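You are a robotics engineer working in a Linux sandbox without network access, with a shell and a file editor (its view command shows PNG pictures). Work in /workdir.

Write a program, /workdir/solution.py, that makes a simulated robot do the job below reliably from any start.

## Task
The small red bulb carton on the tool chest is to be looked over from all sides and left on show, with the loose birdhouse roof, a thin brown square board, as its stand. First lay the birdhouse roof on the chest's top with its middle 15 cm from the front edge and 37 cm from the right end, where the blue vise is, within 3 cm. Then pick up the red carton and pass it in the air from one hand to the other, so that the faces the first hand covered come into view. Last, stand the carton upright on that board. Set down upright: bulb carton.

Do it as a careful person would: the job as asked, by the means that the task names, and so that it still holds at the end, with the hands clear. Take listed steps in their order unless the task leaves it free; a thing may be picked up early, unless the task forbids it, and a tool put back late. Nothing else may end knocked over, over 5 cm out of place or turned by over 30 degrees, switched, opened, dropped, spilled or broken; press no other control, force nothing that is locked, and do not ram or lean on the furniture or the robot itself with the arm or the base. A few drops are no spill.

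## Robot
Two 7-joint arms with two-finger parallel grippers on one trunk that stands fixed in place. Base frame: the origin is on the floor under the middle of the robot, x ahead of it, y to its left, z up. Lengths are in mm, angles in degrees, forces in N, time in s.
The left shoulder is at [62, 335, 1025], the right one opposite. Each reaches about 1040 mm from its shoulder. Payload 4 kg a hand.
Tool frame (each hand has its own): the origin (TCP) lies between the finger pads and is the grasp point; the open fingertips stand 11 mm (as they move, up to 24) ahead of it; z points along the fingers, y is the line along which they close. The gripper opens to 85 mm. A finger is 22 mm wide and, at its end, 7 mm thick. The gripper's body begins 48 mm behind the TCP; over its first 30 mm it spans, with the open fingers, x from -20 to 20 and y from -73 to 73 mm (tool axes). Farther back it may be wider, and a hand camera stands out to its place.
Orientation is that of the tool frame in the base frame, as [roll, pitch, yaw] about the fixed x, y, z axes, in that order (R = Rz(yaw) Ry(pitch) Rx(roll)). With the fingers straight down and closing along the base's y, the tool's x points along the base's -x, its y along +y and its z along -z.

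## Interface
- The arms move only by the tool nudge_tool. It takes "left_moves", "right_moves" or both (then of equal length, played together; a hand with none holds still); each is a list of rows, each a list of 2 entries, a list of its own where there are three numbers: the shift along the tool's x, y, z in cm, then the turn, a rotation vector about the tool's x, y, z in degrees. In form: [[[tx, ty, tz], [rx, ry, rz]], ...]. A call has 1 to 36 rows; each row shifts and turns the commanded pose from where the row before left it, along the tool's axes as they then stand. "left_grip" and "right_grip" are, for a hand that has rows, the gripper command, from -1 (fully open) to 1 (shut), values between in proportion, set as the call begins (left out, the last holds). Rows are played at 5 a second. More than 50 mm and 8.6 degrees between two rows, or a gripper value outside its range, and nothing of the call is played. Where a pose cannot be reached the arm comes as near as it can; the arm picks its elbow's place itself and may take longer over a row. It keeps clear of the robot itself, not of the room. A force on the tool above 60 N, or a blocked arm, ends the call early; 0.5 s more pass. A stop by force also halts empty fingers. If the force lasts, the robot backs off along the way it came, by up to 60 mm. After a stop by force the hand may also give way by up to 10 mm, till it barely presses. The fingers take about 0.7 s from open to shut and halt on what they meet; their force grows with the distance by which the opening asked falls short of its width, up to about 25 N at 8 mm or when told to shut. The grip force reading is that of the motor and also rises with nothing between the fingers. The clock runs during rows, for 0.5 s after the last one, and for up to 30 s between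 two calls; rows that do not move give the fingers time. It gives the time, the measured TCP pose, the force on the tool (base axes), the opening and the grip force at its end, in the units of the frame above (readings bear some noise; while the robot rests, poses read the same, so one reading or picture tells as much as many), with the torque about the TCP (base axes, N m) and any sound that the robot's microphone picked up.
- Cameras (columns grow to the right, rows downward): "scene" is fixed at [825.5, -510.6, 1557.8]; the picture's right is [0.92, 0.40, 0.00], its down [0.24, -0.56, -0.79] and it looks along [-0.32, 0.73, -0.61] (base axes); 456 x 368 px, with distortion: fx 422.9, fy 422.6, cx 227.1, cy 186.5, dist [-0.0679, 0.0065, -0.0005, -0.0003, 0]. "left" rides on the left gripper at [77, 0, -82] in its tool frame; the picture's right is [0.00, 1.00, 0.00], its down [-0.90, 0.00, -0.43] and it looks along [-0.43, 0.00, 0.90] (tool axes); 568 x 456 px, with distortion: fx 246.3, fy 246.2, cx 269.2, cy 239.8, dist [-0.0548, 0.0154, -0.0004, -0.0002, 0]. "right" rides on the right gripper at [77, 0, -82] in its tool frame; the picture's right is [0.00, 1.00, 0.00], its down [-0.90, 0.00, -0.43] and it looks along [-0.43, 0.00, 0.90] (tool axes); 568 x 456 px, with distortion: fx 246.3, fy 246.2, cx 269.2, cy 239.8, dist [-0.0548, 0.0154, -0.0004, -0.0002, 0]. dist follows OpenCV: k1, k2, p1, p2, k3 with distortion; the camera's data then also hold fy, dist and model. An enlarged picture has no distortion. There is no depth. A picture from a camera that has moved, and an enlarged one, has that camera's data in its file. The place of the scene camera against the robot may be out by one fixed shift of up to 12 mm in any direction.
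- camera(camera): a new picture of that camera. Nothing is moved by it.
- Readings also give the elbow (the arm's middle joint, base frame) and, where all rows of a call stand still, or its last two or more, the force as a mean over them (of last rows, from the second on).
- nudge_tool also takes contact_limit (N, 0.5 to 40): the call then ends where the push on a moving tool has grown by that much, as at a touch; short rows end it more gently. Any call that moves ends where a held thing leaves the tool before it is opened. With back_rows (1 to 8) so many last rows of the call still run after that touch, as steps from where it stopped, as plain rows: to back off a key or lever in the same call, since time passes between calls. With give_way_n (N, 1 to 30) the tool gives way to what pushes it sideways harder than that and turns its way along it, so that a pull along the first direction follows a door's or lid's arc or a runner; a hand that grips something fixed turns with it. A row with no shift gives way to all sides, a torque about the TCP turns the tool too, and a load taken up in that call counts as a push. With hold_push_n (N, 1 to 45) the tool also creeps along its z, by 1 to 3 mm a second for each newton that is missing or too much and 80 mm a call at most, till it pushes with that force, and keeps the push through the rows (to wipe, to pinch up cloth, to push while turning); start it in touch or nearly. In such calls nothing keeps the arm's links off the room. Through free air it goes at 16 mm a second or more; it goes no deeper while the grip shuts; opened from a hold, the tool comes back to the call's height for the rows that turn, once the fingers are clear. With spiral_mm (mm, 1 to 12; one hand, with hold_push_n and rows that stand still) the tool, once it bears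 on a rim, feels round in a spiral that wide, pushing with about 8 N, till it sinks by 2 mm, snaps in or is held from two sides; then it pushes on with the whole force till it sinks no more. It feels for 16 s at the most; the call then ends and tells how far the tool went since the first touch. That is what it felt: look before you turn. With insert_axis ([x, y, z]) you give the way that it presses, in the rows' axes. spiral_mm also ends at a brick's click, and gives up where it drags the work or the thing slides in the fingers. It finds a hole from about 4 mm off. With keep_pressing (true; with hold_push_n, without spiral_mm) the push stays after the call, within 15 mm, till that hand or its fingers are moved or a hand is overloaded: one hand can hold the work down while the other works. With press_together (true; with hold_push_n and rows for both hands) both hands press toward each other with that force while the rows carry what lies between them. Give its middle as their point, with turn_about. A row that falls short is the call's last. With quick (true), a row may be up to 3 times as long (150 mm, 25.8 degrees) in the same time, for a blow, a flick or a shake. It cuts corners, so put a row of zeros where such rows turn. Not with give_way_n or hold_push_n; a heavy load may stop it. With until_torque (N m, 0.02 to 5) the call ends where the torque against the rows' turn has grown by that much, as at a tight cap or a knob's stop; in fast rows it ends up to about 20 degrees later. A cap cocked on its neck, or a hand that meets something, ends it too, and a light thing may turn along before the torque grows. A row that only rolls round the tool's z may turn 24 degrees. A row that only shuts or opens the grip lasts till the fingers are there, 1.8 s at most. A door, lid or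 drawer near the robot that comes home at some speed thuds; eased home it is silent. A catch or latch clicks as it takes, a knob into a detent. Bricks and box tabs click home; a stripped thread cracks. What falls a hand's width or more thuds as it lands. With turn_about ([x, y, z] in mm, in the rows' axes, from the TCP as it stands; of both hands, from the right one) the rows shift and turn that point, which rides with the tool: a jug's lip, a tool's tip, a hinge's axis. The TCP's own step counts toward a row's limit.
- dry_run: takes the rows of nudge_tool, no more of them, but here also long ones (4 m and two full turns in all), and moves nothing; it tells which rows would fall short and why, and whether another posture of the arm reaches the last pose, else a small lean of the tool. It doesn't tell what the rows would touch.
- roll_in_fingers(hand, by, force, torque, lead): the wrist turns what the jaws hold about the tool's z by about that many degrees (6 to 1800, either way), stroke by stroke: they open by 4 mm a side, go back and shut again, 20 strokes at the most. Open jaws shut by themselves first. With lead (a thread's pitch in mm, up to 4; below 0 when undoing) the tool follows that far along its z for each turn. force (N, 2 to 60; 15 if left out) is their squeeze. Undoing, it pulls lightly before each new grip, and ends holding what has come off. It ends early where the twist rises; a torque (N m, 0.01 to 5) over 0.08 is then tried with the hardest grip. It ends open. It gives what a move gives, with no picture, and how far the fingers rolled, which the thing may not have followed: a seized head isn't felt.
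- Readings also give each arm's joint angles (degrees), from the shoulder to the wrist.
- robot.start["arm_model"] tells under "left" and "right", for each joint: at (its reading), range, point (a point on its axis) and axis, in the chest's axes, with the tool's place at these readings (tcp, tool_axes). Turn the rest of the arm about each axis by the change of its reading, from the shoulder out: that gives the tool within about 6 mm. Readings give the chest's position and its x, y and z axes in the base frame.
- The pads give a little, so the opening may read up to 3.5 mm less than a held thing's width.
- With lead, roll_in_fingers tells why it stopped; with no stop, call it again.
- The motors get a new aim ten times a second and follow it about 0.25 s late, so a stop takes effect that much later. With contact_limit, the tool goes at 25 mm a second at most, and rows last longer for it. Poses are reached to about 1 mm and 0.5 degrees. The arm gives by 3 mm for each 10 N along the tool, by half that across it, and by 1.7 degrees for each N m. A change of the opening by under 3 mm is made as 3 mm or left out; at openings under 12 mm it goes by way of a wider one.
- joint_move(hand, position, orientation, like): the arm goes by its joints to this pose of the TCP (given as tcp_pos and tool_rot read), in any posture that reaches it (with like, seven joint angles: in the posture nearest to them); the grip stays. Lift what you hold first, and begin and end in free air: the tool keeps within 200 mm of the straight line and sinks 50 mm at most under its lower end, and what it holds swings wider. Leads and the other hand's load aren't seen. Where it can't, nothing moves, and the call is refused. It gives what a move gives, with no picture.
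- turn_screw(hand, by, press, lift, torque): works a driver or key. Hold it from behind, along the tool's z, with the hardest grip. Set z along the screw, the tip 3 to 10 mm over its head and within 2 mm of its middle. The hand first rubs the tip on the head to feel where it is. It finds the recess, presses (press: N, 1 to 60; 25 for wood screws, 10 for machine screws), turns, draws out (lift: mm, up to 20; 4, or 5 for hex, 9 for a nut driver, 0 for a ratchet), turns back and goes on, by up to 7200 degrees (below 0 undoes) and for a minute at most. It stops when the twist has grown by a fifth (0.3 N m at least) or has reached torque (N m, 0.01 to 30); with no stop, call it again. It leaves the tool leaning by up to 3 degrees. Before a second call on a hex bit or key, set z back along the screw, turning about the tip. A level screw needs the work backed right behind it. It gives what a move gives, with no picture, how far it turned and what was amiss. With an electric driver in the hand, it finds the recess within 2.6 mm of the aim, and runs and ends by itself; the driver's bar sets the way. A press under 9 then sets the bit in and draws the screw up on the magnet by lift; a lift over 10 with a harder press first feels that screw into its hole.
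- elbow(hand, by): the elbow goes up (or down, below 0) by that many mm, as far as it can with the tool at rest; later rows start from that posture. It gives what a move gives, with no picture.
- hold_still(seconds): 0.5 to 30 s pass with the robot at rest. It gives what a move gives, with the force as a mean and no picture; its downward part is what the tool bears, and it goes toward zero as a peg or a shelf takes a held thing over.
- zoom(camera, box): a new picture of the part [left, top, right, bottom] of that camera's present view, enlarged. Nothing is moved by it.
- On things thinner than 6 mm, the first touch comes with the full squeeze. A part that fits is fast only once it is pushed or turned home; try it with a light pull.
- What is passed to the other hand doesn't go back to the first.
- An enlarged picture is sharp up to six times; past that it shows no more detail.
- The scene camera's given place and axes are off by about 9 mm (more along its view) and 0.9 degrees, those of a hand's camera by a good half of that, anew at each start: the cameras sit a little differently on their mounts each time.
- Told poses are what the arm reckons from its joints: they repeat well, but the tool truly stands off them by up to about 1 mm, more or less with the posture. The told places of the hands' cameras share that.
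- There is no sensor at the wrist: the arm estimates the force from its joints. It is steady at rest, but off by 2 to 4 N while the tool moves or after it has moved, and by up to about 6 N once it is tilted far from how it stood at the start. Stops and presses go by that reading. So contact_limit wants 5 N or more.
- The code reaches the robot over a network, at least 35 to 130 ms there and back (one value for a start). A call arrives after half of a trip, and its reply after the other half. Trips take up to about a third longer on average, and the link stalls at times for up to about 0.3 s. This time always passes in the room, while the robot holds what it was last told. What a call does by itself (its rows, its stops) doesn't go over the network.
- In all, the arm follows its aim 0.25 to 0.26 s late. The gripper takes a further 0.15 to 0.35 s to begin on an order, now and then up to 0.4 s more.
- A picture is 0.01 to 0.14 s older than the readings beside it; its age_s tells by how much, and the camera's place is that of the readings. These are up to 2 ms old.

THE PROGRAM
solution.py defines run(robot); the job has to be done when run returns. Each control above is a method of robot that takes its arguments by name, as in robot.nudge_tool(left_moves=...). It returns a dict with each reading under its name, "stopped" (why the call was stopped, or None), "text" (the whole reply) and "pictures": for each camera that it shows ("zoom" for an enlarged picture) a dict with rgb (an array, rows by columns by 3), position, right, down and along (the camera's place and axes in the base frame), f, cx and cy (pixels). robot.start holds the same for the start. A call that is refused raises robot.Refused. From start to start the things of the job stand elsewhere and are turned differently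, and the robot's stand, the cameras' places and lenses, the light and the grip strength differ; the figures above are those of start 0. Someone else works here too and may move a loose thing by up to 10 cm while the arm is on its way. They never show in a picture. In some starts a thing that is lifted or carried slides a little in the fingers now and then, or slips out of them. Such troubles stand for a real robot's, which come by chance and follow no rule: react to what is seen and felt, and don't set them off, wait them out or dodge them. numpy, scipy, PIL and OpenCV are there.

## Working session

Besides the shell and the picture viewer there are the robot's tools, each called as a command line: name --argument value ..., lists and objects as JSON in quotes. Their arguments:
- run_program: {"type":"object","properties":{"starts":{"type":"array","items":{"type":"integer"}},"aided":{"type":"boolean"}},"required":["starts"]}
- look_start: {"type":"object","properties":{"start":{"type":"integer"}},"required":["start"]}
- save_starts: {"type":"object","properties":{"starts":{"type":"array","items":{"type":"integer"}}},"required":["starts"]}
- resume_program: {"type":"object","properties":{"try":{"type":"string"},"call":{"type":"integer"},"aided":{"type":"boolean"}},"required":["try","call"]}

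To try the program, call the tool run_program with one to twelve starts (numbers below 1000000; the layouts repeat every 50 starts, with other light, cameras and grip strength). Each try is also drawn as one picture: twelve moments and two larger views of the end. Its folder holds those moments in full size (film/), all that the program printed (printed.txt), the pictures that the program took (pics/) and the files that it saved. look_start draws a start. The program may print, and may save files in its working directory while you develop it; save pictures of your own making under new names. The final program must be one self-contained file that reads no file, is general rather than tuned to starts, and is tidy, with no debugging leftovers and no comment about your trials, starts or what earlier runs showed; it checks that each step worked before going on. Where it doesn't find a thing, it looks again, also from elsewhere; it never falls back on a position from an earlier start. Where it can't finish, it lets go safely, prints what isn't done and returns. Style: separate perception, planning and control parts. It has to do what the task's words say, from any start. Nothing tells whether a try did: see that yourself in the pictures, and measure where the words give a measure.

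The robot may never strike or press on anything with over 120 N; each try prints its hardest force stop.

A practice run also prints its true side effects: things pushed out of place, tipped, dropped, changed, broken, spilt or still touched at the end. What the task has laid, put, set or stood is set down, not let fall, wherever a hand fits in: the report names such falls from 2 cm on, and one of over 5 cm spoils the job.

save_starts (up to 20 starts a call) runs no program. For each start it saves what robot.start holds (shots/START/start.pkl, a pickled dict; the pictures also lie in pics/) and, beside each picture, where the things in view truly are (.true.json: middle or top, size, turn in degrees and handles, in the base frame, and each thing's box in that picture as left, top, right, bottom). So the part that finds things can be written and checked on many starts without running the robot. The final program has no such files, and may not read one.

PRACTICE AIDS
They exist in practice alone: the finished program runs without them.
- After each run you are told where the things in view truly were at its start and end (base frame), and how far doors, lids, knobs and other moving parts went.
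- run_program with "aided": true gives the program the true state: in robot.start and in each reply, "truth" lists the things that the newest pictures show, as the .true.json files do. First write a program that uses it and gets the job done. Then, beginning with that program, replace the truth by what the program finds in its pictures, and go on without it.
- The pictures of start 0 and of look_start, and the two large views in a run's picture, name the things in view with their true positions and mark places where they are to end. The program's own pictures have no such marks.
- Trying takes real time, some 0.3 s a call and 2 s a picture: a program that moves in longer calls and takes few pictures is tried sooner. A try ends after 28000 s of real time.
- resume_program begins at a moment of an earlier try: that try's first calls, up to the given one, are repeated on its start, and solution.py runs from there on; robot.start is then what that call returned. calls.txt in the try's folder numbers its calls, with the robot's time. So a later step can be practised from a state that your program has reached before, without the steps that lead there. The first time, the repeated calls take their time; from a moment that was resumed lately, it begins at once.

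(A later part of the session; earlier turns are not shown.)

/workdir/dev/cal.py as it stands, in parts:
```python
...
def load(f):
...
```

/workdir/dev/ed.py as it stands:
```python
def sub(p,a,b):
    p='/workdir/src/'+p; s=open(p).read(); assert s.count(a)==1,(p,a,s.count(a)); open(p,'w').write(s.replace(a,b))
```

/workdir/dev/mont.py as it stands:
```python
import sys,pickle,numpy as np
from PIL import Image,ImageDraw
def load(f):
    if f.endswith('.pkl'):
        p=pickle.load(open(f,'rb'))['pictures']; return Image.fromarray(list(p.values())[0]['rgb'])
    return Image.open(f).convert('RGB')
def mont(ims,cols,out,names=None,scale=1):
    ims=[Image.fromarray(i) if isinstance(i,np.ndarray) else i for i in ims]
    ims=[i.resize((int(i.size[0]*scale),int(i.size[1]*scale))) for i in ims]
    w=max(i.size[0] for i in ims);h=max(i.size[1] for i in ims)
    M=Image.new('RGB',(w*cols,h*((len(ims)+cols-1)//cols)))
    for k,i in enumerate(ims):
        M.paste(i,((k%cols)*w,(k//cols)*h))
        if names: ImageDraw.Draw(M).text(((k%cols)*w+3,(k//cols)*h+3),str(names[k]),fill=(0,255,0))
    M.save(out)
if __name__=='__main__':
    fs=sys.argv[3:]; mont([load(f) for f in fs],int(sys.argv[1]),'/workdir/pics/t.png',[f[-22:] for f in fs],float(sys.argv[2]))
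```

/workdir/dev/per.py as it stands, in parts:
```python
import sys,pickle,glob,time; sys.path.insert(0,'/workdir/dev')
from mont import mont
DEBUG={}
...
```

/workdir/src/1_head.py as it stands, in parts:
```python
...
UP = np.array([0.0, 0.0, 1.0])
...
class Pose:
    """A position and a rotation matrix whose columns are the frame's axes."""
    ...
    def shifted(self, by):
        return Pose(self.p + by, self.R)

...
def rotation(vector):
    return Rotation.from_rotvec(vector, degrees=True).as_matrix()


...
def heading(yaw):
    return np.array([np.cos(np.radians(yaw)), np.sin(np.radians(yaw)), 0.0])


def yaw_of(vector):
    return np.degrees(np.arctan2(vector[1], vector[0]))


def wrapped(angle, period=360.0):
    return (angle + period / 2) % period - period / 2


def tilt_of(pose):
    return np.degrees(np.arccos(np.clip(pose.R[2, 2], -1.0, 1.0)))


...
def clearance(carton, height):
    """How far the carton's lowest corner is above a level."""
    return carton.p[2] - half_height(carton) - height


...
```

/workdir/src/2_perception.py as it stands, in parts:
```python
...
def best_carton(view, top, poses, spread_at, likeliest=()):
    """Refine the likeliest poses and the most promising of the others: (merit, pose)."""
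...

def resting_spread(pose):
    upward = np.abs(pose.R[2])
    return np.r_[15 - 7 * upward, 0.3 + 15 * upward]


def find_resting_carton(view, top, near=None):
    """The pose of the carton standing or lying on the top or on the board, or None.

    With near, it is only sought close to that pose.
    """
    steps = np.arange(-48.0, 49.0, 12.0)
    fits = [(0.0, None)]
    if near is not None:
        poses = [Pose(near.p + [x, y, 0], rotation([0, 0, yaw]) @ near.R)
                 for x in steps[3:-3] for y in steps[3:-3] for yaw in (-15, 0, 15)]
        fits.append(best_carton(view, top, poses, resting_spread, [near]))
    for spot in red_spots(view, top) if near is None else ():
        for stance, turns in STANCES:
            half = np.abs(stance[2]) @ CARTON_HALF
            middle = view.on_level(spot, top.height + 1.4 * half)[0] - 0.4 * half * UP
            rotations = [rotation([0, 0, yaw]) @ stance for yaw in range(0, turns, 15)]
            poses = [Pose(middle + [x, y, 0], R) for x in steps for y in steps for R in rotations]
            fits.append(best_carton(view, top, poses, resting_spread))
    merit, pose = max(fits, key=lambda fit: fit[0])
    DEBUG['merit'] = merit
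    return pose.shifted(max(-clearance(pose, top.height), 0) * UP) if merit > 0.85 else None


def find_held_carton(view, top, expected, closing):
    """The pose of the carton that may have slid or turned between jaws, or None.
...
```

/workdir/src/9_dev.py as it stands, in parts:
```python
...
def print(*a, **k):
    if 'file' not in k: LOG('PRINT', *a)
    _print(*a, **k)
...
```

```bash
cd /workdir; sed -n '/TIPPED/,$p' runs/014_start1/log.txt | sed 's/  */ /g' | cut -c1-190 | head -150
```

```text
[ 69 103.6] TIPPED
[ 69 103.6] PRINT Trying again: the carton is not in the right hand.
[ 70 105.1] nudge r 5 [ 726.4 71.5 1060.4] yaw 45 lean 29 op 85.3 0.0 F [ 1. -1.5 2.4] j [ 14 58 -63 33 50 74 1] 
[ 71 106.4] nudge r 4 [ 658.9 31.6 1189.9] yaw 45 lean 29 op 85.3 0.0 F [ 2.1 -1. 0.9] j [ 12 46 -67 32 47 87 1] 
[ 72 109.5] joint r 0 [ 598.4 -15.7 1230.7] yaw 16 lean 40 op 85.3 0.0 F [ 1.9 -0.4 0.8] j [ 27 18 -15 65 23 62 -29] 
[ 74 110.5] > find_resting_carton [763.7 122.2 961.8] err [-2.3 3.2 6.8] yaw 0.4 tilt 90.1/90 top-> 48 h 50 {'merit': 1.39} 1.8s
[ 75 113.5] nudge r 3 [ 637.3 41.2 1123.1] yaw 33 lean 45 op 85.3 0.0 F [ 1. -1.6 1.7] j [ 18 24 -22 80 18 33 -13] 
[ 77 114.5] > find_resting_carton [764.9 122.2 958.4] err [-1.1 3.2 3.4] yaw 0.5 tilt 90.1/90 top-> 49 h 50 {'merit': 1.37} 1.8s
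[ 78 118.0] nudge r 4 [ 764. 122.3 1088. ] yaw 6 lean 50 op 85.3 0.2 F [ 1.3 -1.1 0.1] j [ 44 50 5 42 31 50 -48] 
[ 79 119.7] nudge r 4 {'right_grip': -0.76} [ 764.1 122. 1088.9] yaw 6 lean 50 op 75.2 0.2 F [ 2.5 -1.2 -0.2] j [ 44 50 5 42 31 50 -48] 
[ 80 121.0] nudge r 2 [ 763. 121.9 1023.4] yaw 5 lean 50 op 75.2 0.1 F [ 3.1 -0.4 1.2] j [ 46 51 9 51 34 41 -56] 
[ 81 123.8] nudge r 14 {'contact_limit': 6.0} [764.1 122.7 997.9] yaw 5 lean 50 op 75.2 0.2 F [ 1.3 -1.5 3. ] j [ 47 52 10 54 34 37 -59] STOP stopped in row 11 (right hand): the force on the
[ 81 123.8] TRUTH bulb box [767.0, 120.0, 955.0] -42.0 90
[ 82 127.5] nudge r 16 {'hold_push_n': 8.0} [747.7 202.9 997.7] yaw 66 lean 51 op 75.6 1.1 F [ 0.1 -2.6 7.4] j [ 14 66 -56 40 28 42 30] 
[ 82 127.5] TRUTH bulb box [753.0, 194.0, 955.0] 7.0 90
[ 83 128.4] nudge r 1 [ 746.4 203.9 1031.1] yaw 66 lean 50 op 75.2 0.1 F [-0.1 -1. 1.7] j [ 16 65 -56 35 26 47 30] 
[ 84 130.0] nudge r 4 {'right_grip': -1.0} [ 747.3 203.2 1030.4] yaw 66 lean 50 op 85.3 0.0 F [ 1.3 -0.2 1.5] j [ 16 65 -56 35 26 47 30] 
[ 85 131.7] nudge r 5 [ 672. 144.2 1191.3] yaw 66 lean 50 op 85.3 0.1 F [3.1 0. 2.1] j [ 9 47 -58 43 21 56 24] 
[ 86 135.0] joint r 0 [ 598.3 -15.4 1230.7] yaw 15 lean 40 op 85.3 0.1 F [4.2 0.8 1. ] j [ 27 18 -15 65 23 62 -29] 
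[ 88 136.1] > find_resting_carton [750.8 196.9 959.6] err [-2.2 2.9 4.6] yaw 0.0 tilt 90.0/90 top-> 97 h 50 {'merit': 1.35} 1.8s
[ 89 139.3] nudge r 4 [ 632.1 105.4 1119.7] yaw 37 lean 45 op 85.3 0.1 F [ 2.6 -0.9 0.9] j [ 24 29 -22 73 20 35 -14] 
[ 91 140.4] > find_resting_carton [750.9 196.6 958.2] err [-2.1 2.6 3.2] yaw 0.2 tilt 90.1/90 top-> 97 h 50 {'merit': 1.33} 0.7s
[ 92 143.1] nudge r 5 [ 749.5 196.8 1088.7] yaw 6 lean 50 op 85.3 0.1 F [ 2. -2.3 2.1] j [ 48 62 4 17 31 65 -46] 
[ 93 144.4] nudge r 4 {'right_grip': -1.0} [ 749.7 196.5 1089.2] yaw 6 lean 50 op 85.3 0.0 F [ 1.7 -2.6 2.1] j [ 48 62 4 17 31 65 -46] 
[ 94 145.7] nudge r 2 [ 749.9 196. 1022.7] yaw 6 lean 50 op 85.3 0.0 F [ 2.2 -0.2 1.7] j [ 50 60 7 33 33 52 -55] 
[ 95 149.0] nudge r 14 {'contact_limit': 6.0} [749.5 197.1 995.5] yaw 5 lean 50 op 85.3 0.7 F [ 1.1 -1.2 2.2] j [ 50 60 8 37 34 48 -58] STOP stopped in row 14 (right hand): the force on the 
[ 96 152.6] nudge r 15 {'hold_push_n': 8.0} [737. 104.6 995.5] yaw 65 lean 51 op 85.3 0.5 F [0.3 2.1 9.1] j [ -2 63 -63 59 30 36 29] 
[ 96 152.6] TRUTH bulb box [740.0, 105.0, 955.0] 63.0 90
[ 97 153.4] nudge r 1 [ 737.6 104.4 1028.7] yaw 65 lean 50 op 85.3 0.1 F [ 1.6 -0.7 3.2] j [ 0 61 -63 55 29 42 29] 
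[ 98 155.0] nudge r 5 [ 656. 51. 1190.] yaw 65 lean 50 op 85.3 0.0 F [ 3.4 -1.1 1.7] j [-10 44 -71 59 23 53 24] 
[ 99 158.4] joint r 0 [ 598.6 -15.3 1230.3] yaw 15 lean 40 op 85.3 0.1 F [ 1.7 -0.9 1.3] j [ 27 18 -16 65 24 62 -29] 
[101 159.4] > find_resting_carton [737.8 107.7 960.7] err [-2.2 2.7 5.7] yaw 0.7 tilt 90.0/90 top-> 154 h 50 {'merit': 1.37} 1.8s
[102 162.6] nudge r 3 [ 611.7 25.1 1120.5] yaw 33 lean 45 op 85.3 0.0 F [ 0.4 -0.6 1.5] j [ 17 20 -22 86 17 31 -13] 
[104 163.7] > find_resting_carton [739.4 108.1 956.6] err [-0.6 3.1 1.6] yaw 0.6 tilt 90.0/90 top-> 154 h 50 {'merit': 1.34} 1.3s
[105 166.7] nudge r 4 [ 737.2 108.6 1088.1] yaw 6 lean 50 op 85.3 0.0 F [ 3. -1.9 1. ] j [ 45 44 6 54 34 45 -53] 
[106 168.4] nudge r 4 {'right_grip': -0.5} [ 738.4 108.7 1088.1] yaw 6 lean 50 op 64.4 0.0 F [ 1.9 -0.9 2.5] j [ 46 44 6 53 34 45 -53] 
[107 169.3] nudge r 2 [ 737.6 107.4 1021.9] yaw 6 lean 50 op 64.4 0.1 F [ 0.7 -1.7 2.6] j [ 48 46 10 62 37 36 -60] 
[108 172.3] nudge r 14 {'contact_limit': 6.0} [ 738.7 108.2 1000. ] yaw 6 lean 50 op 64.4 0.3 F [1.1 0. 2.1] j [ 48 48 12 63 38 33 -63] STOP stopped in row 12 (right hand): the force on the 
[109 175.8] nudge r 15 {'hold_push_n': 8.0} [747.1 202. 999.6] yaw 65 lean 50 op 64.4 1.2 F [ 0.6 -2. 7.4] j [ 14 67 -57 40 30 42 28] 
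[109 175.8] TRUTH bulb box [752.0, 196.0, 955.0] 118.0 90
[110 176.7] nudge r 1 [ 747.2 203.4 1033. ] yaw 66 lean 50 op 64.4 0.2 F [2.1 0.3 2.5] j [ 16 66 -58 34 28 48 30] 
[111 178.4] nudge r 4 {'right_grip': -1.0} [ 747.3 203.2 1032.8] yaw 66 lean 50 op 85.3 0.0 F [2.9 0.9 2.1] j [ 16 66 -58 33 28 49 30] 
[112 180.0] nudge r 5 [ 672. 144.4 1189.2] yaw 66 lean 50 op 85.3 0.0 F [ 1.5 -0.3 1. ] j [ 8 48 -61 43 25 58 23] 
[113 183.3] joint r 0 [ 598. -15.8 1230.8] yaw 15 lean 40 op 85.3 0.1 F [ 3. -0.5 1. ] j [ 27 18 -15 66 23 61 -29] 
[115 184.3] > find_resting_carton [750.1 199.1 959.6] err [-1.9 3.1 4.6] yaw 0.8 tilt 90.0/90 top-> -151 h 50 {'merit': 1.32} 1.6s
[116 187.4] nudge r 4 [ 632.1 107. 1118.8] yaw 38 lean 45 op 85.3 0.1 F [1.3 1.4 2.8] j [ 24 29 -22 73 20 36 -14] 
[118 188.5] > find_resting_carton [751.2 199.4 957.2] err [-0.8 3.4 2.2] yaw 0.5 tilt 90.0/90 top-> -152 h 50 {'merit': 1.44} 1.1s
[119 190.5] nudge r 2 [ 666.9 152.7 1088.7] yaw 29 lean 45 op 85.3 0.0 F [ 1.5 -2.5 0.8] j [ 37 37 -10 63 27 39 -29] 
[120 192.2] nudge r 2 [ 685.1 165. 1007.3] yaw 29 lean 45 op 85.3 0.0 F [ 1.6 -0.1 1.9] j [ 39 43 -7 67 29 29 -34] 
[122 193.3] > find_resting_carton [752.1 198.9 956.3] err [0.1 2.9 1.3] yaw 0.4 tilt 90.0/90 top-> -152 h 50 {'merit': 1.51} 0.1s
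[123 195.0] nudge r 1 [ 688. 164.2 1003.3] yaw 29 lean 45 op 85.3 0.0 F [0.9 0.1 2. ] j [ 38 44 -6 67 29 28 -34] 
[124 197.7] nudge r 6 {'contact_limit': 12.0} [722.9 183.1 964.2] yaw 28 lean 45 op 85.3 0.1 F [ 2.1 -2.6 1.5] j [ 38 51 -6 58 29 29 -33] 
[125 199.4] nudge r 4 {'right_grip': -0.74} [722.8 183. 964.2] yaw 28 lean 45 op 74.5 0.1 F [ 1.9 -2.5 1.5] j [ 38 51 -6 58 29 29 -33] 
[126 201.2] nudge r 4 {'right_grip': -0.52} [722.7 183. 964.6] yaw 28 lean 45 op 68.8 15.3 F [ 2.5 -2. 2.5] j [ 38 51 -6 58 29 29 -33] 
[126 201.2] TRUTH bulb box [752.0, 198.0, 955.0] 118.0 90
[127 202.9] nudge r 2 [ 723.4 183.2 1008.9] yaw 29 lean 45 op 68.8 13.6 F [ 1.4 -0.2 0.5] j [ 37 50 -9 54 27 35 -28] 
[127 202.9] TRUTH bulb box [749.0, 197.0, 968.0] 118.0 75
[128 204.6] nudge r 6 [ 725.6 170.6 1025.4] yaw 6 lean 45 op 68.8 13.2 F [0.8 1.3 0.3] j [ 38 48 -4 55 19 35 -52] 
[128 204.6] TRUTH bulb box [751.0, 188.0, 986.0] 96.0 73
[129 206.3] nudge r 6 [ 728. 157.9 1043.5] yaw -23 lean 44 op 68.8 13.4 F [-0.3 -0.2 -1.6] j [ 40 46 2 54 10 37 -76] 
[129 206.3] TRUTH bulb box [753.0, 178.0, 1005.0] 67.0 64
[130 207.9] nudge r 5 [ 730.8 143.8 1060.7] yaw -61 lean 45 op 68.8 13.2 F [ 1.3 -1.3 -0.2] j [ 41 44 8 55 1 37 -99] 
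[130 207.9] TRUTH bulb box [758.0, 167.0, 1026.0] 28.0 53
[131 209.6] nudge r 6 [ 733.6 130.7 1071.1] yaw 259 lean 45 op 68.8 13.4 F [ 1.2 -1. -0.7] j [ 41 43 12 55 -5 38 -125] 
[131 209.6] TRUTH bulb box [764.0, 154.0, 1039.0] -11.0 38
[132 211.4] nudge r 6 [ 735.2 117.6 1072.6] yaw 231 lean 45 op 68.8 14.2 F [ 1.1 -2. 0.6] j [ 43 42 18 56 -13 38 -149] 
[132 211.4] TRUTH bulb box [768.0, 139.0, 1042.0] -39.0 22
[133 212.9] nudge r 5 [ 738.2 105.8 1064.1] yaw 208 lean 45 op 68.8 13.5 F [ 1.5 -0.6 0. ] j [ 47 43 28 60 -26 37 -170] 
[133 212.9] TRUTH bulb box [774.0, 124.0, 1034.0] -62.0 14
[134 216.9] nudge r 21 {'contact_limit': 6.0} [ 738.2 106.1 1019.2] yaw 209 lean 45 op 68.8 14.2 F [ 2. -1.2 2.1] j [ 48 45 29 65 -32 31 -165] STOP stopped in row 17 (right hand): the force 
[134 216.9] TRUTH bulb box [774.0, 125.0, 990.0] -62.0 14
[135 218.6] nudge r 4 {'right_grip': -1.0} [ 738.2 106.1 1019.2] yaw 208 lean 45 op 85.3 0.2 F [ 2.1 -1.5 1.6] j [ 48 45 29 65 -32 31 -165] 
[135 218.6] TRUTH bulb box [786.0, 132.0, 985.0] -61.0 0
[136 220.4] nudge r 5 [ 688.6 78.2 1075. ] yaw 208 lean 45 op 85.3 0.0 F [ 1.3 -0.6 0.9] j [ 53 35 33 74 -29 32 -166] 
[137 221.5] nudge r 3 [ 630.6 40.7 1190.8] yaw 209 lean 45 op 85.3 0.1 F [ 0.1 -0.5 2.2] j [ 60 23 40 72 -21 45 -171] 
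[138 229.4] joint r 0 [ 598.1 -15.6 1230.5] yaw 15 lean 40 op 85.3 0.1 F [ 1. -0.9 -0.2] j [ 28 18 -14 65 22 62 -29] 
[140 230.4] > find_resting_carton [784.8 135.4 988.1] err [-1.2 3.4 3.1] yaw 0.5 tilt 0.1/0 {'merit': 1.38} 1.8s
[141 233.3] nudge r 3 [ 659.6 54.7 1149.3] yaw 33 lean 45 op 85.3 0.0 F [ 0.7 -1.9 1.9] j [ 20 27 -21 71 17 39 -11] 
[143 234.4] > find_resting_carton [785.3 135. 987. ] err [-0.7 3. 2. ] yaw 0.0 tilt 0.1/0 {'merit': 1.38} 1.7s
[144 237.1] nudge r 2 [ 637.9 39.9 1189.9] yaw 33 lean 45 op 85.3 0.2 F [ 2.4 -1.5 1.8] j [ 19 23 -22 70 15 44 -9] 
[145 241.0] joint r 0 [ 625. -136.7 1190.3] yaw 20 lean 75 op 85.3 0.0 F [ 2.4 -0.1 1.3] j [ 36 5 19 119 12 -19 -12] 
[146 241.9] nudge r 2 [ 658.9 -124.3 1130.4] yaw 20 lean 75 op 85.3 0.0 F [ 1.3 -2.5 2.8] j [ 33 15 18 120 12 -30 -14] 
[147 244.4] nudge r 6 [ 705.4 89.6 1066. ] yaw 29 lean 78 op 85.3 0.0 F [0.7 0.2 2. ] j [ 47 38 18 100 -3 -34 -9] 
[148 246.1] nudge r 2 [731.5 106.1 998.8] yaw 29 lean 78 op 85.3 0.0 F [ 2.9 -2.3 2.8] j [ 46 48 17 96 -4 -39 -10] 
[150 247.1] > find_resting_carton [786.7 134. 986.1] err [0.7 2. 1.1] yaw 0.1 tilt 0.2/0 {'merit': 1.44} 0.2s
[151 248.1] nudge r 1 [737.3 106.2 997.2] yaw 29 lean 78 op 85.3 0.0 F [ 0.5 -0.6 1.6] j [ 45 48 16 95 -3 -39 -10] 
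[152 250.8] nudge r 6 {'contact_limit': 12.0} [783.9 132.8 986.1] yaw 29 lean 78 op 85.3 0.0 F [ 0.6 -0.6 2.9] j [ 43 54 16 83 -3 -33 -11] 
[153 252.3] nudge r 4 {'right_grip': -0.74} [783.9 132.8 986.3] yaw 29 lean 78 op 74.5 0.1 F [ 1.1 -1.1 3.1] j [ 43 54 16 83 -4 -33 -10] 
[154 254.0] nudge r 4 {'right_grip': -0.52} [783.8 132.6 986.3] yaw 29 lean 78 op 68.8 15.1 F [ 1.1 -1.4 3.2] j [ 43 54 16 83 -4 -33 -10] 
[154 254.0] TRUTH bulb box [786.0, 134.0, 985.0] -60.0 0
[155 255.0] nudge r 2 [ 784.2 133. 1031.6] yaw 29 lean 78 op 68.8 14.7 F [ 2.8 -0.7 1.9] j [ 43 50 15 82 -2 -27 -10] 
[155 255.0] TRUTH bulb box [787.0, 134.0, 1030.0] -60.0 1
[157 256.0] > find_held_carton [ 787.8 136.2 1029.8] err [ 0.8 2.2 -0.2] yaw -0.2 tilt 0.6/1 {'merit': 1.13} 0.2s
[158 258.6] nudge r 9 [ 764.2 -78.6 1033.3] yaw -1 lean 78 op 68.8 14.3 F [2.9 6.8 2.8] j [ 57 46 39 101 -37 -30 -2] 
[158 258.6] TRUTH birdhouse roof [715.0, -170.0, 936.0] 72.0 0
[158 258.6] TRUTH bulb box [777.0, -78.0, 989.0] -91.0 10
[158 258.6] PRINT Trying again: the right hand fell short of its place.
[159 259.9] nudge r 21 {'contact_limit': 6.0} [ 764.6 -79. 1033. ] yaw -1 lean 78 op 68.8 14.8 F [2.8 0.7 2. ] j [ 57 46 39 101 -37 -31 -2] STOP stopped in row 4 (right hand): the force on t
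[159 259.9] TRUTH birdhouse roof [715.0, -171.0, 935.0] 72.0 0
[159 259.9] TRUTH bulb box [777.0, -78.0, 989.0] -91.0 9
[160 261.1] nudge r 21 {'contact_limit': 6.0} [ 765.1 -78.1 1032.4] yaw -1 lean 78 op 68.8 15.3 F [ 3.4 -0.2 2.3] j [ 56 46 39 101 -37 -31 -2] STOP stopped in row 4 (right hand): the force o
[160 261.1] TRUTH birdhouse roof [714.0, -171.0, 935.0] 73.0 0
[160 261.1] TRUTH bulb box [776.0, -78.0, 989.0] -91.0 8
[161 262.9] nudge r 4 {'right_grip': -1.0} [ 765.4 -79.2 1032.4] yaw -1 lean 78 op 85.3 0.1 F [2.8 0.5 2.8] j [ 56 46 39 101 -37 -31 -2] 
[161 262.9] TRUTH bulb box [780.0, -74.0, 985.0] -85.0 0
[162 264.4] nudge r 5 [ 686.6 -78.9 1049.3] yaw -1 lean 78 op 85.3 0.0 F [4.1 0.5 2.1] j [ 66 39 41 113 -41 -36 1] 
[163 265.8] nudge r 4 [ 608.1 -111.2 1190.5] yaw -0 lean 78 op 85.3 0.1 F [ 2.5 -0.4 1.3] j [ 95 16 66 117 -64 -28 37] 
[164 271.0] joint r 0 [ 598.2 -15.3 1229.7] yaw 16 lean 40 op 85.3 0.1 F [ 2.2 -1.3 1.4] j [ 28 18 -14 65 22 62 -28] 
[166 272.1] > find_resting_carton [779. -69.3 989.3] err [-1. 4.7 4.3] yaw -1.1 tilt 0.0/0 {'merit': 1.21} 1.7s
[167 275.2] nudge r 4 [ 638.2 -122.3 1149.8] yaw 20 lean 45 op 85.3 0.1 F [2.1 0.9 3.1] j [ 6 13 -16 90 8 33 -6] 
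[169 276.2] > find_resting_carton [779.9 -70.9 987.4] err [-0.1 3.1 2.4] yaw 0.1 tilt 0.1/0 {'merit': 1.32} 1.7s
[170 279.0] nudge r 2 [ 615.7 -130.3 1189.9] yaw 20 lean 45 op 85.3 0.0 F [ 2.3 -1.4 1.3] j [ 5 9 -17 88 5 39 -4] 
[171 282.7] joint r 0 [ 625.6 -135.9 1189.8] yaw 20 lean 75 op 85.3 0.1 F [ 4.7 -0.2 0.4] j [ 29 5 13 119 11 -18 -10] 
[172 283.6] nudge r 2 [ 658.5 -125.5 1131.8] yaw 20 lean 75 op 85.3 0.0 F [1.4 0.4 1.5] j [ 33 15 19 120 13 -31 -15] 
[173 285.6] nudge r 2 [ 689.4 -79.3 1065.9] yaw 5 lean 78 op 85.3 0.0 F [1.8 0.5 1.8] j [ 66 37 46 115 -23 -35 -11] 
[174 287.3] nudge r 2 [ 718. -76.4 1000.1] yaw 5 lean 78 op 85.3 0.0 F [ 1.3 -1. 2.7] j [ 60 47 41 112 -23 -40 -16] 
[176 288.4] > find_resting_carton [781. -71.9 986. ] err [1. 2.1 1. ] yaw 0.1 tilt 0.1/0 {'merit': 1.37} 0.1s
[177 289.3] nudge r 1 [724.4 -76.2 997.1] yaw 5 lean 78 op 85.3 0.0 F [ 1.9 -0.2 1.3] j [ 59 48 41 111 -22 -40 -16] 
[178 292.1] nudge r 6 {'contact_limit': 12.0} [778.4 -72.3 986.8] yaw 5 lean 78 op 85.3 0.1 F [ 1.2 -0.8 1.5] j [ 53 52 39 102 -21 -37 -18] 
[179 293.8] nudge r 4 {'right_grip': -0.74} [778.4 -72.2 986.9] yaw 5 lean 78 op 74.2 0.1 F [ 1.3 -0.7 1.5] j [ 53 52 39 102 -21 -37 -18] 
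[180 295.5] nudge r 4 {'right_grip': -0.52} [778.3 -72. 987.2] yaw 5 lean 78 op 68.8 15.3 F [0.4 0. 2.9] j [ 53 52 38 102 -20 -38 -18] 
[180 295.5] TRUTH bulb box [781.0, -72.0, 985.0] -84.0 0
[181 297.2] nudge r 2 [ 778.5 -72.5 1029.2] yaw 5 lean 78 op 68.8 14.8 F [ 2.4 -0.7 2.2] j [ 54 47 41 101 -20 -31 -15] 
[181 297.2] TRUTH bulb box [781.0, -73.0, 1027.0] -84.0 1
[183 298.2] > find_held_carton [ 781.9 -70.6 1027.7] err [0.9 2.4 0.7] yaw -0.2 tilt 0.4/1 {'merit': 1.13} 0.2s
[184 299.2] nudge r 1 [ 766.9 -85.8 1032.4] yaw -1 lean 78 op 68.8 15.3 F [2.4 0. 0.7] j [ 60 49 47 101 -31 -27 -11] 
[184 299.2] TRUTH bulb box [770.0, -86.0, 1030.0] -90.0 1
[185 300.2] TRUTH bulb box [769.0, -86.0, 1030.0] -90.0 1
[186 300.2] > find_held_carton [ 770.6 -84. 1030.3] err [1.6 2. 0.3] yaw 0.1 tilt 0.3/1 {'merit': 1.1} 0.2s
[187 301.2] nudge r 1 [ 765.9 -84.7 1013.2] yaw -1 lean 78 op 68.8 14.5 F [4.4 0.4 3. ] j [ 60 51 46 102 -32 -30 -13] 
[187 301.2] TRUTH bulb box [768.0, -85.0, 1011.0] -90.0 0
[188 303.6] nudge r 11 {'contact_limit': 6.0} [767.3 -83.9 997.7] yaw -1 lean 78 op 68.8 14.8 F [1.7 0.8 3.3] j [ 60 53 46 102 -31 -31 -15] STOP stopped in row 9 (right hand): the force on t
[188 303.6] TRUTH bulb box [770.0, -84.0, 996.0] -90.0 1
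[189 305.3] nudge r 4 {'right_grip': -1.0} [766.1 -84.1 997.7] yaw -1 lean 78 op 85.3 0.4 F [2. 1. 2.8] j [ 60 53 46 102 -31 -32 -15] 
[189 305.3] TRUTH bulb box [773.0, -80.0, 991.0] -89.0 10
[190 306.8] nudge r 5 [ 668.3 -83. 1018.3] yaw -1 lean 78 op 85.3 0.0 F [3.2 0.2 1.4] j [ 73 46 50 117 -36 -36 -12] 
[190 306.8] TRUTH bulb box [771.0, -80.0, 991.0] -86.0 10
[191 308.3] nudge r 3 [ 658.6 -123.2 1131.9] yaw 20 lean 75 op 85.3 0.0 F [2.7 1.1 2.1] j [ 30 15 15 120 10 -30 -12] 
[193 309.4] > find_board None {'board': 0.21} 0.1s
[193 309.4] PRINT Trying again: the birdhouse roof is no longer seen in its place.
[194 310.4] nudge r 2 [ 625.6 -135.6 1190.8] yaw 20 lean 75 op 85.3 0.1 F [1.1 0.5 1.8] j [ 31 5 14 119 11 -19 -11] 
[195 315.2] joint r 0 [ 598.9 -15.4 1230.1] yaw 16 lean 40 op 85.3 0.1 F [ 1.4 -1.2 0.7] j [ 28 18 -14 65 22 61 -29] 
[197 316.2] > find_resting_carton None {'merit': 0.68} 1.7s
[198 319.6] nudge r 5 [ 597.6 184.9 1230.5] yaw 22 lean 45 op 85.3 0.1 F [ 1.4 -1.2 0.4] j [ 48 36 -12 39 32 68 -35] 
[200 320.7] > find_resting_carton None {'merit': 0.78} 1.2s
[201 324.8] nudge r 8 [ 598.3 -163.8 1231. ] yaw 9 lean 40 op 85.3 0.0 F [ 0.7 -1.9 1.5] j [ 14 8 -8 77 12 56 -17] 
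[203 325.8] > find_resting_carton [776.5 -69.9 988.3] err [ 5.5 10.1 -2.7] yaw 3.1 tilt 0.0/10 {'merit': 0.92} 1.7s
[204 329.5] nudge r 3 [ 636.1 -122.9 1148.3] yaw 20 lean 45 op 85.3 0.0 F [ 0.2 -0.9 0.8] j [ 10 12 -11 90 5 33 -3] 
[206 330.6] > find_resting_carton [772.5 -74.7 991.4] err [1.5 5.3 0.4] yaw 14.9 tilt 0.0/10 {'merit': 0.86} 1.8s
[207 333.4] nudge r 2 [ 612. -132.8 1190.2] yaw 20 lean 45 op 85.3 0.1 F [ 1.7 -0.9 -0.2] j [ 9 8 -12 88 3 39 -1] 
```

View /workdir/runs/014_start1/film.png

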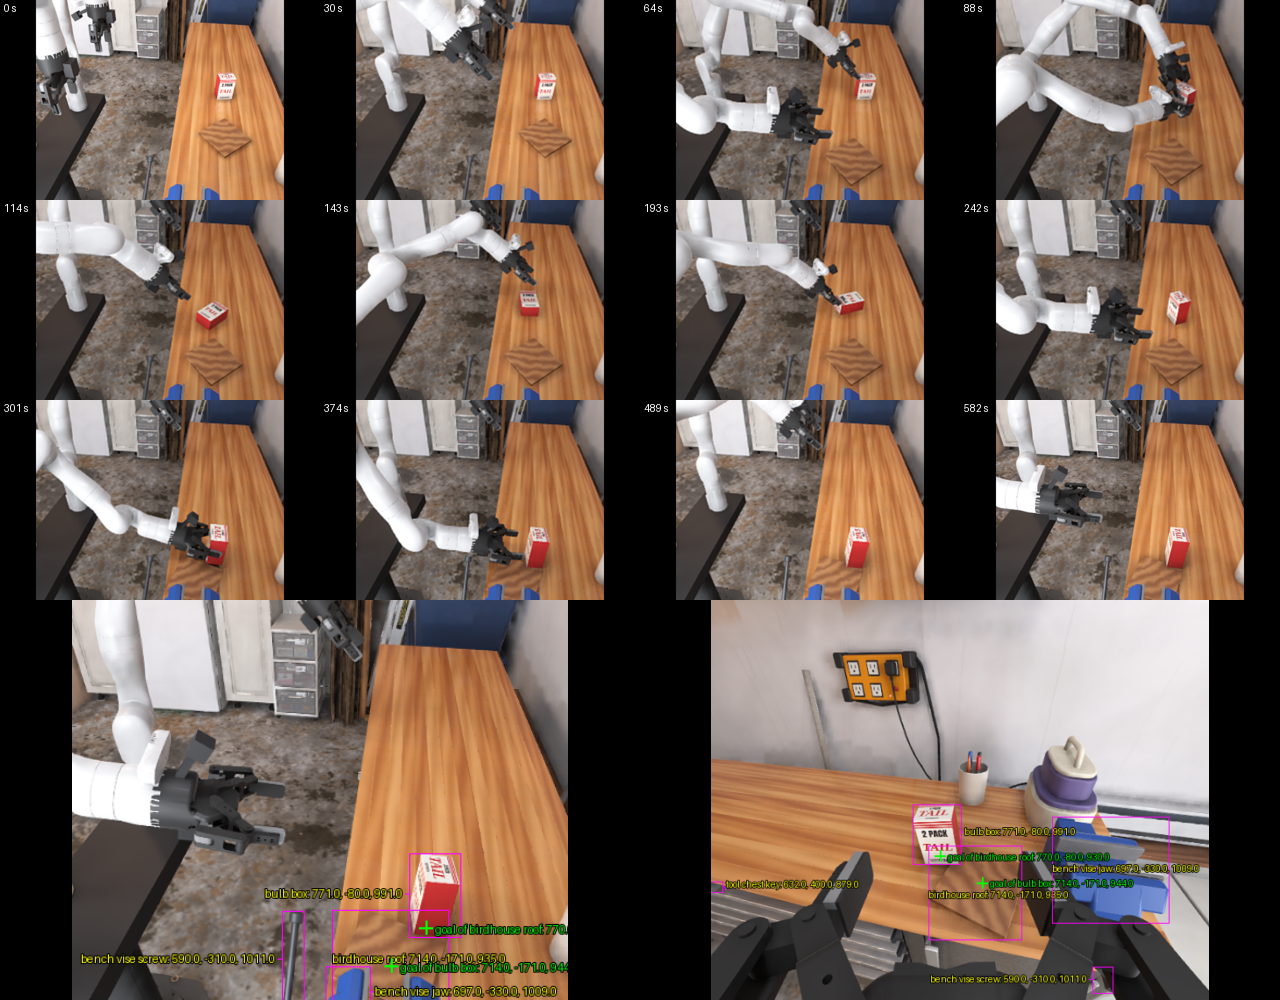

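```bash
cd /workdir; sed -n '/^\[207/,$p' runs/014_start1/log.txt | sed 's/  */ /g' | cut -c1-170 | head -34; python3 - <<'EOF'
import glob,pickle,sys
sys.path.insert(0,'dev')
last=None
for f in sorted(glob.glob('runs/014_start1/c*.pkl')):
    try:
        n,a,t=pickle.load(open(f,'rb'))
    except Exception as e: print(f,e); continue
    v=t.get('bench vise screw')
    if v and v['centre']!=last: print(f,v); last=v['centre']
print(t['bench vise jaw'])
EOF
```

```text
[207 333.4] nudge r 2 [ 612. -132.8 1190.2] yaw 20 lean 45 op 85.3 0.1 F [ 1.7 -0.9 -0.2] j [ 9 8 -12 88 3 39 -1] 
[208 337.1] joint r 0 [ 625.4 -136.3 1190.7] yaw 20 lean 75 op 85.3 0.2 F [2.2 0.2 2.1] j [ 35 5 19 119 13 -19 -12] 
[209 338.0] nudge r 2 [ 658.2 -124.8 1131.1] yaw 20 lean 75 op 85.3 0.0 F [0.8 0.1 3.8] j [ 32 15 18 120 12 -31 -14] 
[210 338.9] nudge r 2 [ 686.9 -104.7 1070.3] yaw 19 lean 78 op 85.3 0.0 F [1.2 0.8 1.8] j [ 34 28 19 120 4 -45 -11] 
[211 339.9] nudge r 2 [ 714.3 -94.4 1003.9] yaw 19 lean 78 op 85.3 0.1 F [3. 0.8 2.4] j [ 33 39 18 117 3 -54 -12] 
[213 340.9] > find_resting_carton None {'merit': 0.83} 0.1s
[213 340.9] PRINT Trying again: the carton is not where it was seen.
[214 342.6] nudge r 4 [ 639.2 -119.8 1019.9] yaw 19 lean 78 op 85.3 0.1 F [ 0.7 -0.2 2.1] j [ 35 32 19 132 3 -60 -11] 
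[215 344.3] nudge r 5 [ 543.3 -154.4 1191. ] yaw 19 lean 78 op 85.3 0.1 F [ 2.4 -0.3 1.3] j [ 40 -6 17 133 -10 -25 10] 
[216 349.4] joint r 0 [ 598.9 -14.9 1230. ] yaw 16 lean 40 op 85.3 0.2 F [ 1.8 -0.3 1.1] j [ 29 18 -13 65 22 61 -28] 
[218 350.4] > find_resting_carton None {'merit': 0.78} 1.8s
[219 353.8] nudge r 5 [ 598.6 184.2 1231.1] yaw 22 lean 45 op 85.3 0.0 F [ 1.2 -1.4 0.9] j [ 48 36 -11 39 31 68 -35] 
[221 354.8] > find_resting_carton None {'merit': 0.78} 1.3s
[222 358.3] nudge r 8 [ 599.2 -166.1 1230.7] yaw 9 lean 40 op 85.3 0.1 F [ 1.5 -0.3 1. ] j [ 12 8 -10 78 11 56 -16] 
[224 359.3] > find_resting_carton [776.8 -69.4 988.1] err [ 5.8 10.6 -2.9] yaw 3.4 tilt 0.0/10 {'merit': 0.91} 1.7s
[225 362.3] nudge r 3 [ 636.1 -122.6 1148.3] yaw 20 lean 45 op 85.3 0.1 F [ 2.4 -1.7 4.3] j [ 9 12 -13 91 6 32 -4] 
[227 363.3] > find_resting_carton [ 766.9 -80.3 1001.1] err [-4.1 -0.3 10.1] yaw 8.4 tilt 0.1/10 {'merit': 0.91} 1.7s
[228 365.9] nudge r 2 [ 611.5 -131.4 1190.2] yaw 21 lean 45 op 85.3 0.1 F [ 2.1 -0.9 1.8] j [ 7 8 -14 88 3 39 -1] 
[229 369.6] joint r 0 [ 625.2 -136.2 1191.1] yaw 20 lean 75 op 85.3 0.1 F [ 0.6 -1. 1.9] j [ 35 5 19 119 12 -18 -12] 
[230 370.5] nudge r 2 [ 659.1 -124.4 1130.6] yaw 20 lean 75 op 85.3 0.2 F [ 0.3 -0.9 1.3] j [ 33 15 18 120 12 -31 -14] 
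[231 371.6] nudge r 2 [ 676.8 -100. 1080.1] yaw 13 lean 78 op 85.3 0.0 F [ 2.6 -1.4 2.5] j [ 49 28 30 121 -10 -42 -8] 
[232 372.6] nudge r 2 [ 707.8 -94.1 1012.9] yaw 12 lean 78 op 85.3 0.0 F [ 1.9 -1.3 2.2] j [ 44 39 26 118 -9 -49 -13] 
[234 373.6] > find_resting_carton None {'merit': 0.0} 0.1s
[234 373.6] PRINT Trying again: the carton is not where it was seen.
[235 375.1] nudge r 4 [ 630.9 -110.6 1030.5] yaw 13 lean 78 op 85.3 0.0 F [3. 1. 2.6] j [ 50 31 28 131 -11 -55 -11] 
[236 376.8] nudge r 5 [ 541.3 -145.1 1189.2] yaw 12 lean 78 op 85.3 0.0 F [3.1 0. 1.1] j [ 66 -6 31 132 -45 -34 38] 
[237 377.6] nudge r 1 [ 540.2 -145.8 1190.9] yaw 12 lean 78 op 85.3 0.1 F [ 2.5 -0.4 0.7] j [ 66 -6 30 132 -46 -34 38] 
[238 383.1] joint r 0 [ 599. -15.1 1231. ] yaw 15 lean 40 op 85.3 0.1 F [ 2.9 -1. 1.3] j [ 28 18 -13 65 22 61 -28] 
[240 384.1] > find_resting_carton None {'merit': 0.78} 1.7s
[241 387.4] nudge r 5 [ 597.9 185. 1230.2] yaw 22 lean 45 op 85.3 0.0 F [ 1.7 -1.7 0.1] j [ 48 36 -11 38 32 68 -35] 
[243 388.4] > find_resting_carton None {'merit': 0.78} 1.1s
[244 391.8] nudge r 8 [ 599.8 -164.9 1231.3] yaw 9 lean 40 op 85.3 0.0 F [1.8 1. 2.5] j [ 13 8 -10 78 12 56 -16] 
[246 392.8] > find_resting_carton [774.7 -70.4 990.7] err [ 3.7 9.6 -0.3] yaw 0.5 tilt 0.0/10 {'merit': 0.94} 1.7s
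[247 395.7] nudge r 3 [ 634.2 -122.7 1151.6] yaw 20 lean 45 op 85.3 0.1 F [ 2. -0.2 -0.1] j [ 9 12 -13 90 6 33 -4] 
runs/014_start1/c003_find_mount.pkl {'name': 'bench vise screw', 'centre': [590.0, -305.0, 1003.0], 'handles': [[581.0, -230.0, 1042.0]], 'moves': 'turns', 'axis': [-1.0, 0.0, 0.0], 'pivot': [703.0, -330.0, 990.0], 'now': 3780.0, 'shut_open': [0.0, 7200.0]}
runs/014_start1/c218_find_resting_carton.pkl {'name': 'bench vise screw', 'centre': [590.0, -310.0, 1010.0], 'handles': [[581.0, -251.0, 1070.0]], 'moves': 'turns', 'axis': [-1.0, 0.0, 0.0], 'pivot': [703.0, -330.0, 990.0], 'now': 3762.2, 'shut_open': [0.0, 7200.0]}
runs/014_start1/c304_find_resting_carton.pkl {'name': 'bench vise screw', 'centre': [590.0, -310.0, 1011.0], 'handles': [[581.0, -252.0, 1071.0]], 'moves': 'turns', 'axis': [-1.0, 0.0, 0.0], 'pivot': [703.0, -330.0, 990.0], 'now': 3761.6, 'shut_open': [0.0, 7200.0]}
{'name': 'bench vise jaw', 'centre': [697.0, -330.0, 1009.0], 'moves': 'slides', 'axis': [-1.0, 0.0, 0.0], 'now': 41.8, 'shut_open': [0.0, 80.0]}
```

```bash
cd /workdir; cat dev/cal.py; cat dev/t_all.py
```

```text
# replay of perception calls saved by the dev build
from per import *
def load(f):
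    name,args,T=pickle.load(open(f,'rb')); out=[]
    for a in args:
        if isinstance(a,dict) and 'pic' in a: a=View(a['pic'],Pose(a['p'],a['R']))
        elif isinstance(a,dict) and 'pose' in a: a=Pose(*a['pose'])
        elif isinstance(a,dict) and 'top' in a: a=ChestTop(*a['top'])
        out.append(a)
    return name,out,T
# regression of the carton finders over saved calls
from cal import *
import sys
rows=[]
for f in sorted(sum((glob.glob(f'/workdir/runs/{r}_start*/c*_carton.pkl') for r in sys.argv[1:]),[])):
    name,a,T=load(f); c=globals()[name](*a); t=T['bulb box']
    rows.append((f.split('runs/')[1][:22],name[5:9],t['tilt']>45,DEBUG['merit'],np.nan if c is None else np.linalg.norm(c.p-t['centre']),np.nan if c is None else abs(tilt_of(c)-t['tilt']),None if c is None else round(yaw_of(c.R[:,2]))))
for k in ('rest','held'):
    for ly in (False,True):
        R=[r for r in rows if r[1]==k and r[2]==ly]
        if R: print(k,'lying' if ly else 'upright',len(R),'merit',np.percentile([r[3] for r in R],[0,10,50]).round(2).tolist(),'err',np.nanpercentile([r[4] for r in R],[50,90,100]),'tilt',np.nanmax([r[5] for r in R]).round(1),'none',sum(np.isnan(r[4]) for r in R))
print([(r[0][-7:-3],r[6]) for r in rows if r[2] and 'start6' in r[0]])
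```

```bash
cd /workdir; cat > /tmp/e2.py <<'EOF'
import sys; sys.path.insert(0,'/workdir/dev')
from ed import sub
sub('2_perception.py','''def resting_spread(pose):
    upward = np.abs(pose.R[2])
    return np.r_[15 - 7 * upward, 0.3 + 15 * upward]
''','''def resting_spread(pose, tilt=0.3):
    upward = np.abs(pose.R[2])
    return np.r_[15 - 7 * upward, tilt + 15 * upward]


def leaning_carton(view, top, level):
    """The best fit close to a level pose for a carton with one side up on the board's edge."""
    poses = [Pose(level.p + [x, y, 0], rotation([0, 0, turn]) @ rotation(9 * heading(yaw)) @ level.R)
             for x in (-10, 0, 10) for y in (-10, 0, 10) for turn in (-12, 0, 12) for yaw in range(0, 360, 45)]
    poses = [pose.shifted(-clearance(pose, top.height) * UP) for pose in poses]
    return best_carton(view, top, poses, lambda pose: resting_spread(pose, tilt=5.0))
''')
sub('2_perception.py','''    merit, pose = max(fits, key=lambda fit: fit[0])
    DEBUG['merit'] = merit
''','''    merit, pose = max(fits, key=lambda fit: fit[0])
    DEBUG['level'] = merit
    if 0.5 < merit < 1.15:
        merit, pose = max((merit, pose), leaning_carton(view, top, pose), key=lambda fit: fit[0])
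    DEBUG['merit'] = merit
''')
EOF
python3 /tmp/e2.py; cat dev/per.py | head -20; cat > dev/t_lean.py <<'EOF'
from cal import *
import sys
for f in sorted(sum((glob.glob(f'/workdir/runs/{r}/c*_resting_carton.pkl') for r in sys.argv[1:]),[])):
    name,a,T=load(f); DEBUG.clear(); c=globals()[name](*a); t=T['bulb box']
    if DEBUG['level']<1.15 or t['tilt'] not in (0,90):
        print(f.split('runs/')[1][:18], 'lvl %.2f m %.2f'%(DEBUG['level'],DEBUG['merit']), None if c is None else ((c.p-t['centre']).round(1), round(tilt_of(c),1), round(wrapped(yaw_of(c.R[:,0])-t['yaw'],90),1)), t['tilt'])
EOF
cd dev; python3 t_lean.py '014_start*' '010_start*' '012_start*' 2>&1 | head -70
```

```text
import sys,pickle,glob,time; sys.path.insert(0,'/workdir/dev')
from mont import mont
DEBUG={}
for f in ('1_head','2_perception'): exec(compile(open(f'/workdir/src/{f}.py').read(),f,'exec'))
np.set_printoptions(precision=1,suppress=True,linewidth=170)
def tool(st,h): return Pose(np.array(st[h+'_tcp_pos'],float),Rotation.from_euler('xyz',st[h+'_tool_rot'],degrees=True).as_matrix())
def told(pic): return Pose(np.array(pic['position']),np.array([pic['right'],pic['down'],pic['along']]).T)
def tru(r,n): return next((t for t in r['truth'] if t['name']==n),None)
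def ld(f):
    r=pickle.load(open(f,'rb')); h=list(r['pictures'])[0]; return r,h,r['pictures'][h]
def truetop(d):
    import json
    v=tru(ld(d+'/r0.pkl')[0],'bench vise jaw')['centre']; return ChestTop(np.array([v[0]-77,v[1]-120,930.]),0.)
def draw(view,pose,half=None,col=(0,255,0),im=None):
    half=CARTON_HALF if half is None else half
    im=np.clip(view.rgb,0,255).astype(np.uint8).copy() if im is None else im
    if pose is None: return im
    C=np.array(list(itertools.product((1,-1),repeat=3)))
    for a,b in itertools.combinations(C,2):
        if (a!=b).sum()==1:
010_start1/c034_fi lvl 0.99 m 0.99 (array([ 1.7, -1.4,  1.4]), np.float64(0.0), np.float64(-1.8)) 0
012_start1/c036_fi lvl 0.99 m 0.99 (array([ 3.3, -2.4,  1.1]), np.float64(1.4), np.float64(-2.1)) 0
012_start4/c086_fi lvl 0.96 m 0.96 (array([ 2.4, -1.9,  0.1]), np.float64(0.3), np.float64(-0.8)) 0
012_start4/c089_fi lvl 1.02 m 1.04 (array([1.5, 0.4, 0.6]), np.float64(1.0), np.float64(0.2)) 0
014_start1/c036_fi lvl 0.98 m 0.98 (array([ 2.8, -2.1,  1. ]), np.float64(1.0), np.float64(-1.9)) 0
014_start1/c197_fi lvl 0.68 m 1.36 (array([-1.1,  4.5,  3.9]), np.float64(9.4), np.float64(-0.0)) 10
014_start1/c200_fi lvl 0.78 m 1.32 (array([0. , 5.2, 1.8]), np.float64(9.5), np.float64(-0.7)) 10
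014_start1/c203_fi lvl 0.92 m 1.31 (array([-0.1,  3.6,  1.8]), np.float64(9.7), np.float64(0.4)) 10
014_start1/c206_fi lvl 0.86 m 1.29 (array([0.2, 3.1, 1.5]), np.float64(9.7), np.float64(0.2)) 10
014_start1/c213_fi lvl 0.80 m 1.34 (array([-0.7,  0.6,  2.6]), np.float64(9.1), np.float64(3.8)) 10
014_start1/c218_fi lvl 0.78 m 0.86 (array([ 22.3,  -7.5, -11.6]), np.float64(69.7), np.float64(-9.7)) 10
014_start1/c221_fi lvl 0.78 m 1.32 (array([0.4, 5.1, 1.3]), np.float64(9.3), np.float64(-0.7)) 10
014_start1/c224_fi lvl 0.91 m 1.31 (array([-0. ,  3.8,  2.2]), np.float64(9.9), np.float64(0.4)) 10
014_start1/c227_fi lvl 0.91 m 1.29 (array([0.1, 3.2, 1.3]), np.float64(9.6), np.float64(0.4)) 10
014_start1/c234_fi lvl 0.79 m 1.38 (array([0.6, 1.9, 1.2]), np.float64(8.9), np.float64(1.4)) 10
014_start1/c240_fi lvl 0.78 m 0.86 (array([ 22.2,  -6.9, -11.3]), np.float64(69.3), np.float64(-9.4)) 10
014_start1/c243_fi lvl 0.78 m 1.31 (array([0. , 5.1, 1.8]), np.float64(9.5), np.float64(-0.7)) 10
014_start1/c246_fi lvl 0.94 m 1.31 (array([-0.3,  3.7,  2.6]), np.float64(9.5), np.float64(0.4)) 10
014_start1/c249_fi lvl 0.90 m 1.29 (array([0. , 3.3, 1.3]), np.float64(9.6), np.float64(0.4)) 10
014_start1/c256_fi lvl 0.82 m 1.35 (array([0.6, 2.1, 1.2]), np.float64(9.1), np.float64(0.7)) 10
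014_start1/c261_fi lvl 0.79 m 0.86 (array([ 22.5,  -7.2, -11.7]), np.float64(69.5), np.float64(-9.5)) 10
014_start1/c264_fi lvl 0.78 m 1.32 (array([0.4, 5.1, 1.4]), np.float64(9.4), np.float64(-0.7)) 10
014_start1/c267_fi lvl 0.93 m 1.30 (array([-0.1,  3.6,  2. ]), np.float64(9.7), np.float64(0.5)) 10
014_start1/c270_fi lvl 0.89 m 1.29 (array([0.2, 3.1, 1.3]), np.float64(9.7), np.float64(0.4)) 10
014_start1/c277_fi lvl 0.83 m 1.36 (array([0.7, 2.2, 1.4]), np.float64(9.1), np.float64(0.9)) 10
014_start1/c282_fi lvl 0.78 m 0.86 (array([ 22.6,  -6.5, -12. ]), np.float64(69.7), np.float64(-9.1)) 10
014_start1/c285_fi lvl 0.78 m 1.31 (array([0.3, 4.9, 1.6]), np.float64(9.5), np.float64(-0.7)) 10
014_start1/c288_fi lvl 0.91 m 1.30 (array([0.1, 3.8, 1.3]), np.float64(9.9), np.float64(0.5)) 10
014_start1/c291_fi lvl 0.86 m 1.29 (array([0.3, 3.2, 1.1]), np.float64(9.7), np.float64(0.3)) 10
014_start1/c298_fi lvl 0.81 m 1.33 (array([-0.8,  0.8,  2.5]), np.float64(9.4), np.float64(4.0)) 10
014_start1/c304_fi lvl 0.78 m 0.86 (array([ 22.6,  -7. , -11.7]), np.float64(69.7), np.float64(-8.9)) 10
014_start1/c307_fi lvl 0.78 m 1.31 (array([0.4, 4.6, 1.2]), np.float64(9.4), np.float64(-0.8)) 10
014_start1/c310_fi lvl 0.92 m 1.31 (array([-0. ,  3.9,  1.9]), np.float64(9.6), np.float64(0.4)) 10
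014_start1/c313_fi lvl 0.86 m 1.29 (array([0. , 3.3, 1.6]), np.float64(9.7), np.float64(0.3)) 10
014_start1/c320_fi lvl 0.79 m 1.32 (array([-0.9,  0.8,  2.5]), np.float64(9.3), np.float64(4.2)) 10
014_start1/c325_fi lvl 0.77 m 0.80 None 10
014_start1/c328_fi lvl 0.77 m 1.32 (array([0.1, 5.1, 1.5]), np.float64(9.4), np.float64(-0.7)) 10
014_start1/c331_fi lvl 0.92 m 1.31 (array([-0.2,  3.8,  2.4]), np.float64(9.8), np.float64(0.5)) 10
014_start1/c334_fi lvl 0.91 m 1.28 (array([0.2, 3.3, 1.2]), np.float64(9.7), np.float64(0.4)) 10
014_start1/c341_fi lvl 0.82 m 1.33 (array([0.7, 2.1, 1.3]), np.float64(9.2), np.float64(0.5)) 10
014_start1/c346_fi lvl 0.77 m 0.86 (array([ 22.2,  -7.5, -11.3]), np.float64(69.8), np.float64(-9.7)) 10
014_start1/c349_fi lvl 0.77 m 1.31 (array([0.4, 4.9, 1.8]), np.float64(9.6), np.float64(-0.7)) 10
014_start1/c352_fi lvl 0.90 m 1.31 (array([-0.3,  3.8,  2.4]), np.float64(9.5), np.float64(0.5)) 10
014_start1/c355_fi lvl 0.92 m 1.29 (array([0. , 3.1, 1.2]), np.float64(9.7), np.float64(0.5)) 10
014_start1/c362_fi lvl 0.82 m 1.33 (array([0.9, 2.1, 1.2]), np.float64(9.2), np.float64(0.6)) 10
014_start27/c073_f lvl 1.04 m 1.05 (array([ 1. , -1.9,  0.4]), np.float64(89.9), np.float64(-4.2)) 90
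014_start27/c098_f lvl 0.98 m 0.98 (array([ 0.5,  1.1, -0.5]), np.float64(0.0), np.float64(-0.9)) 0
```

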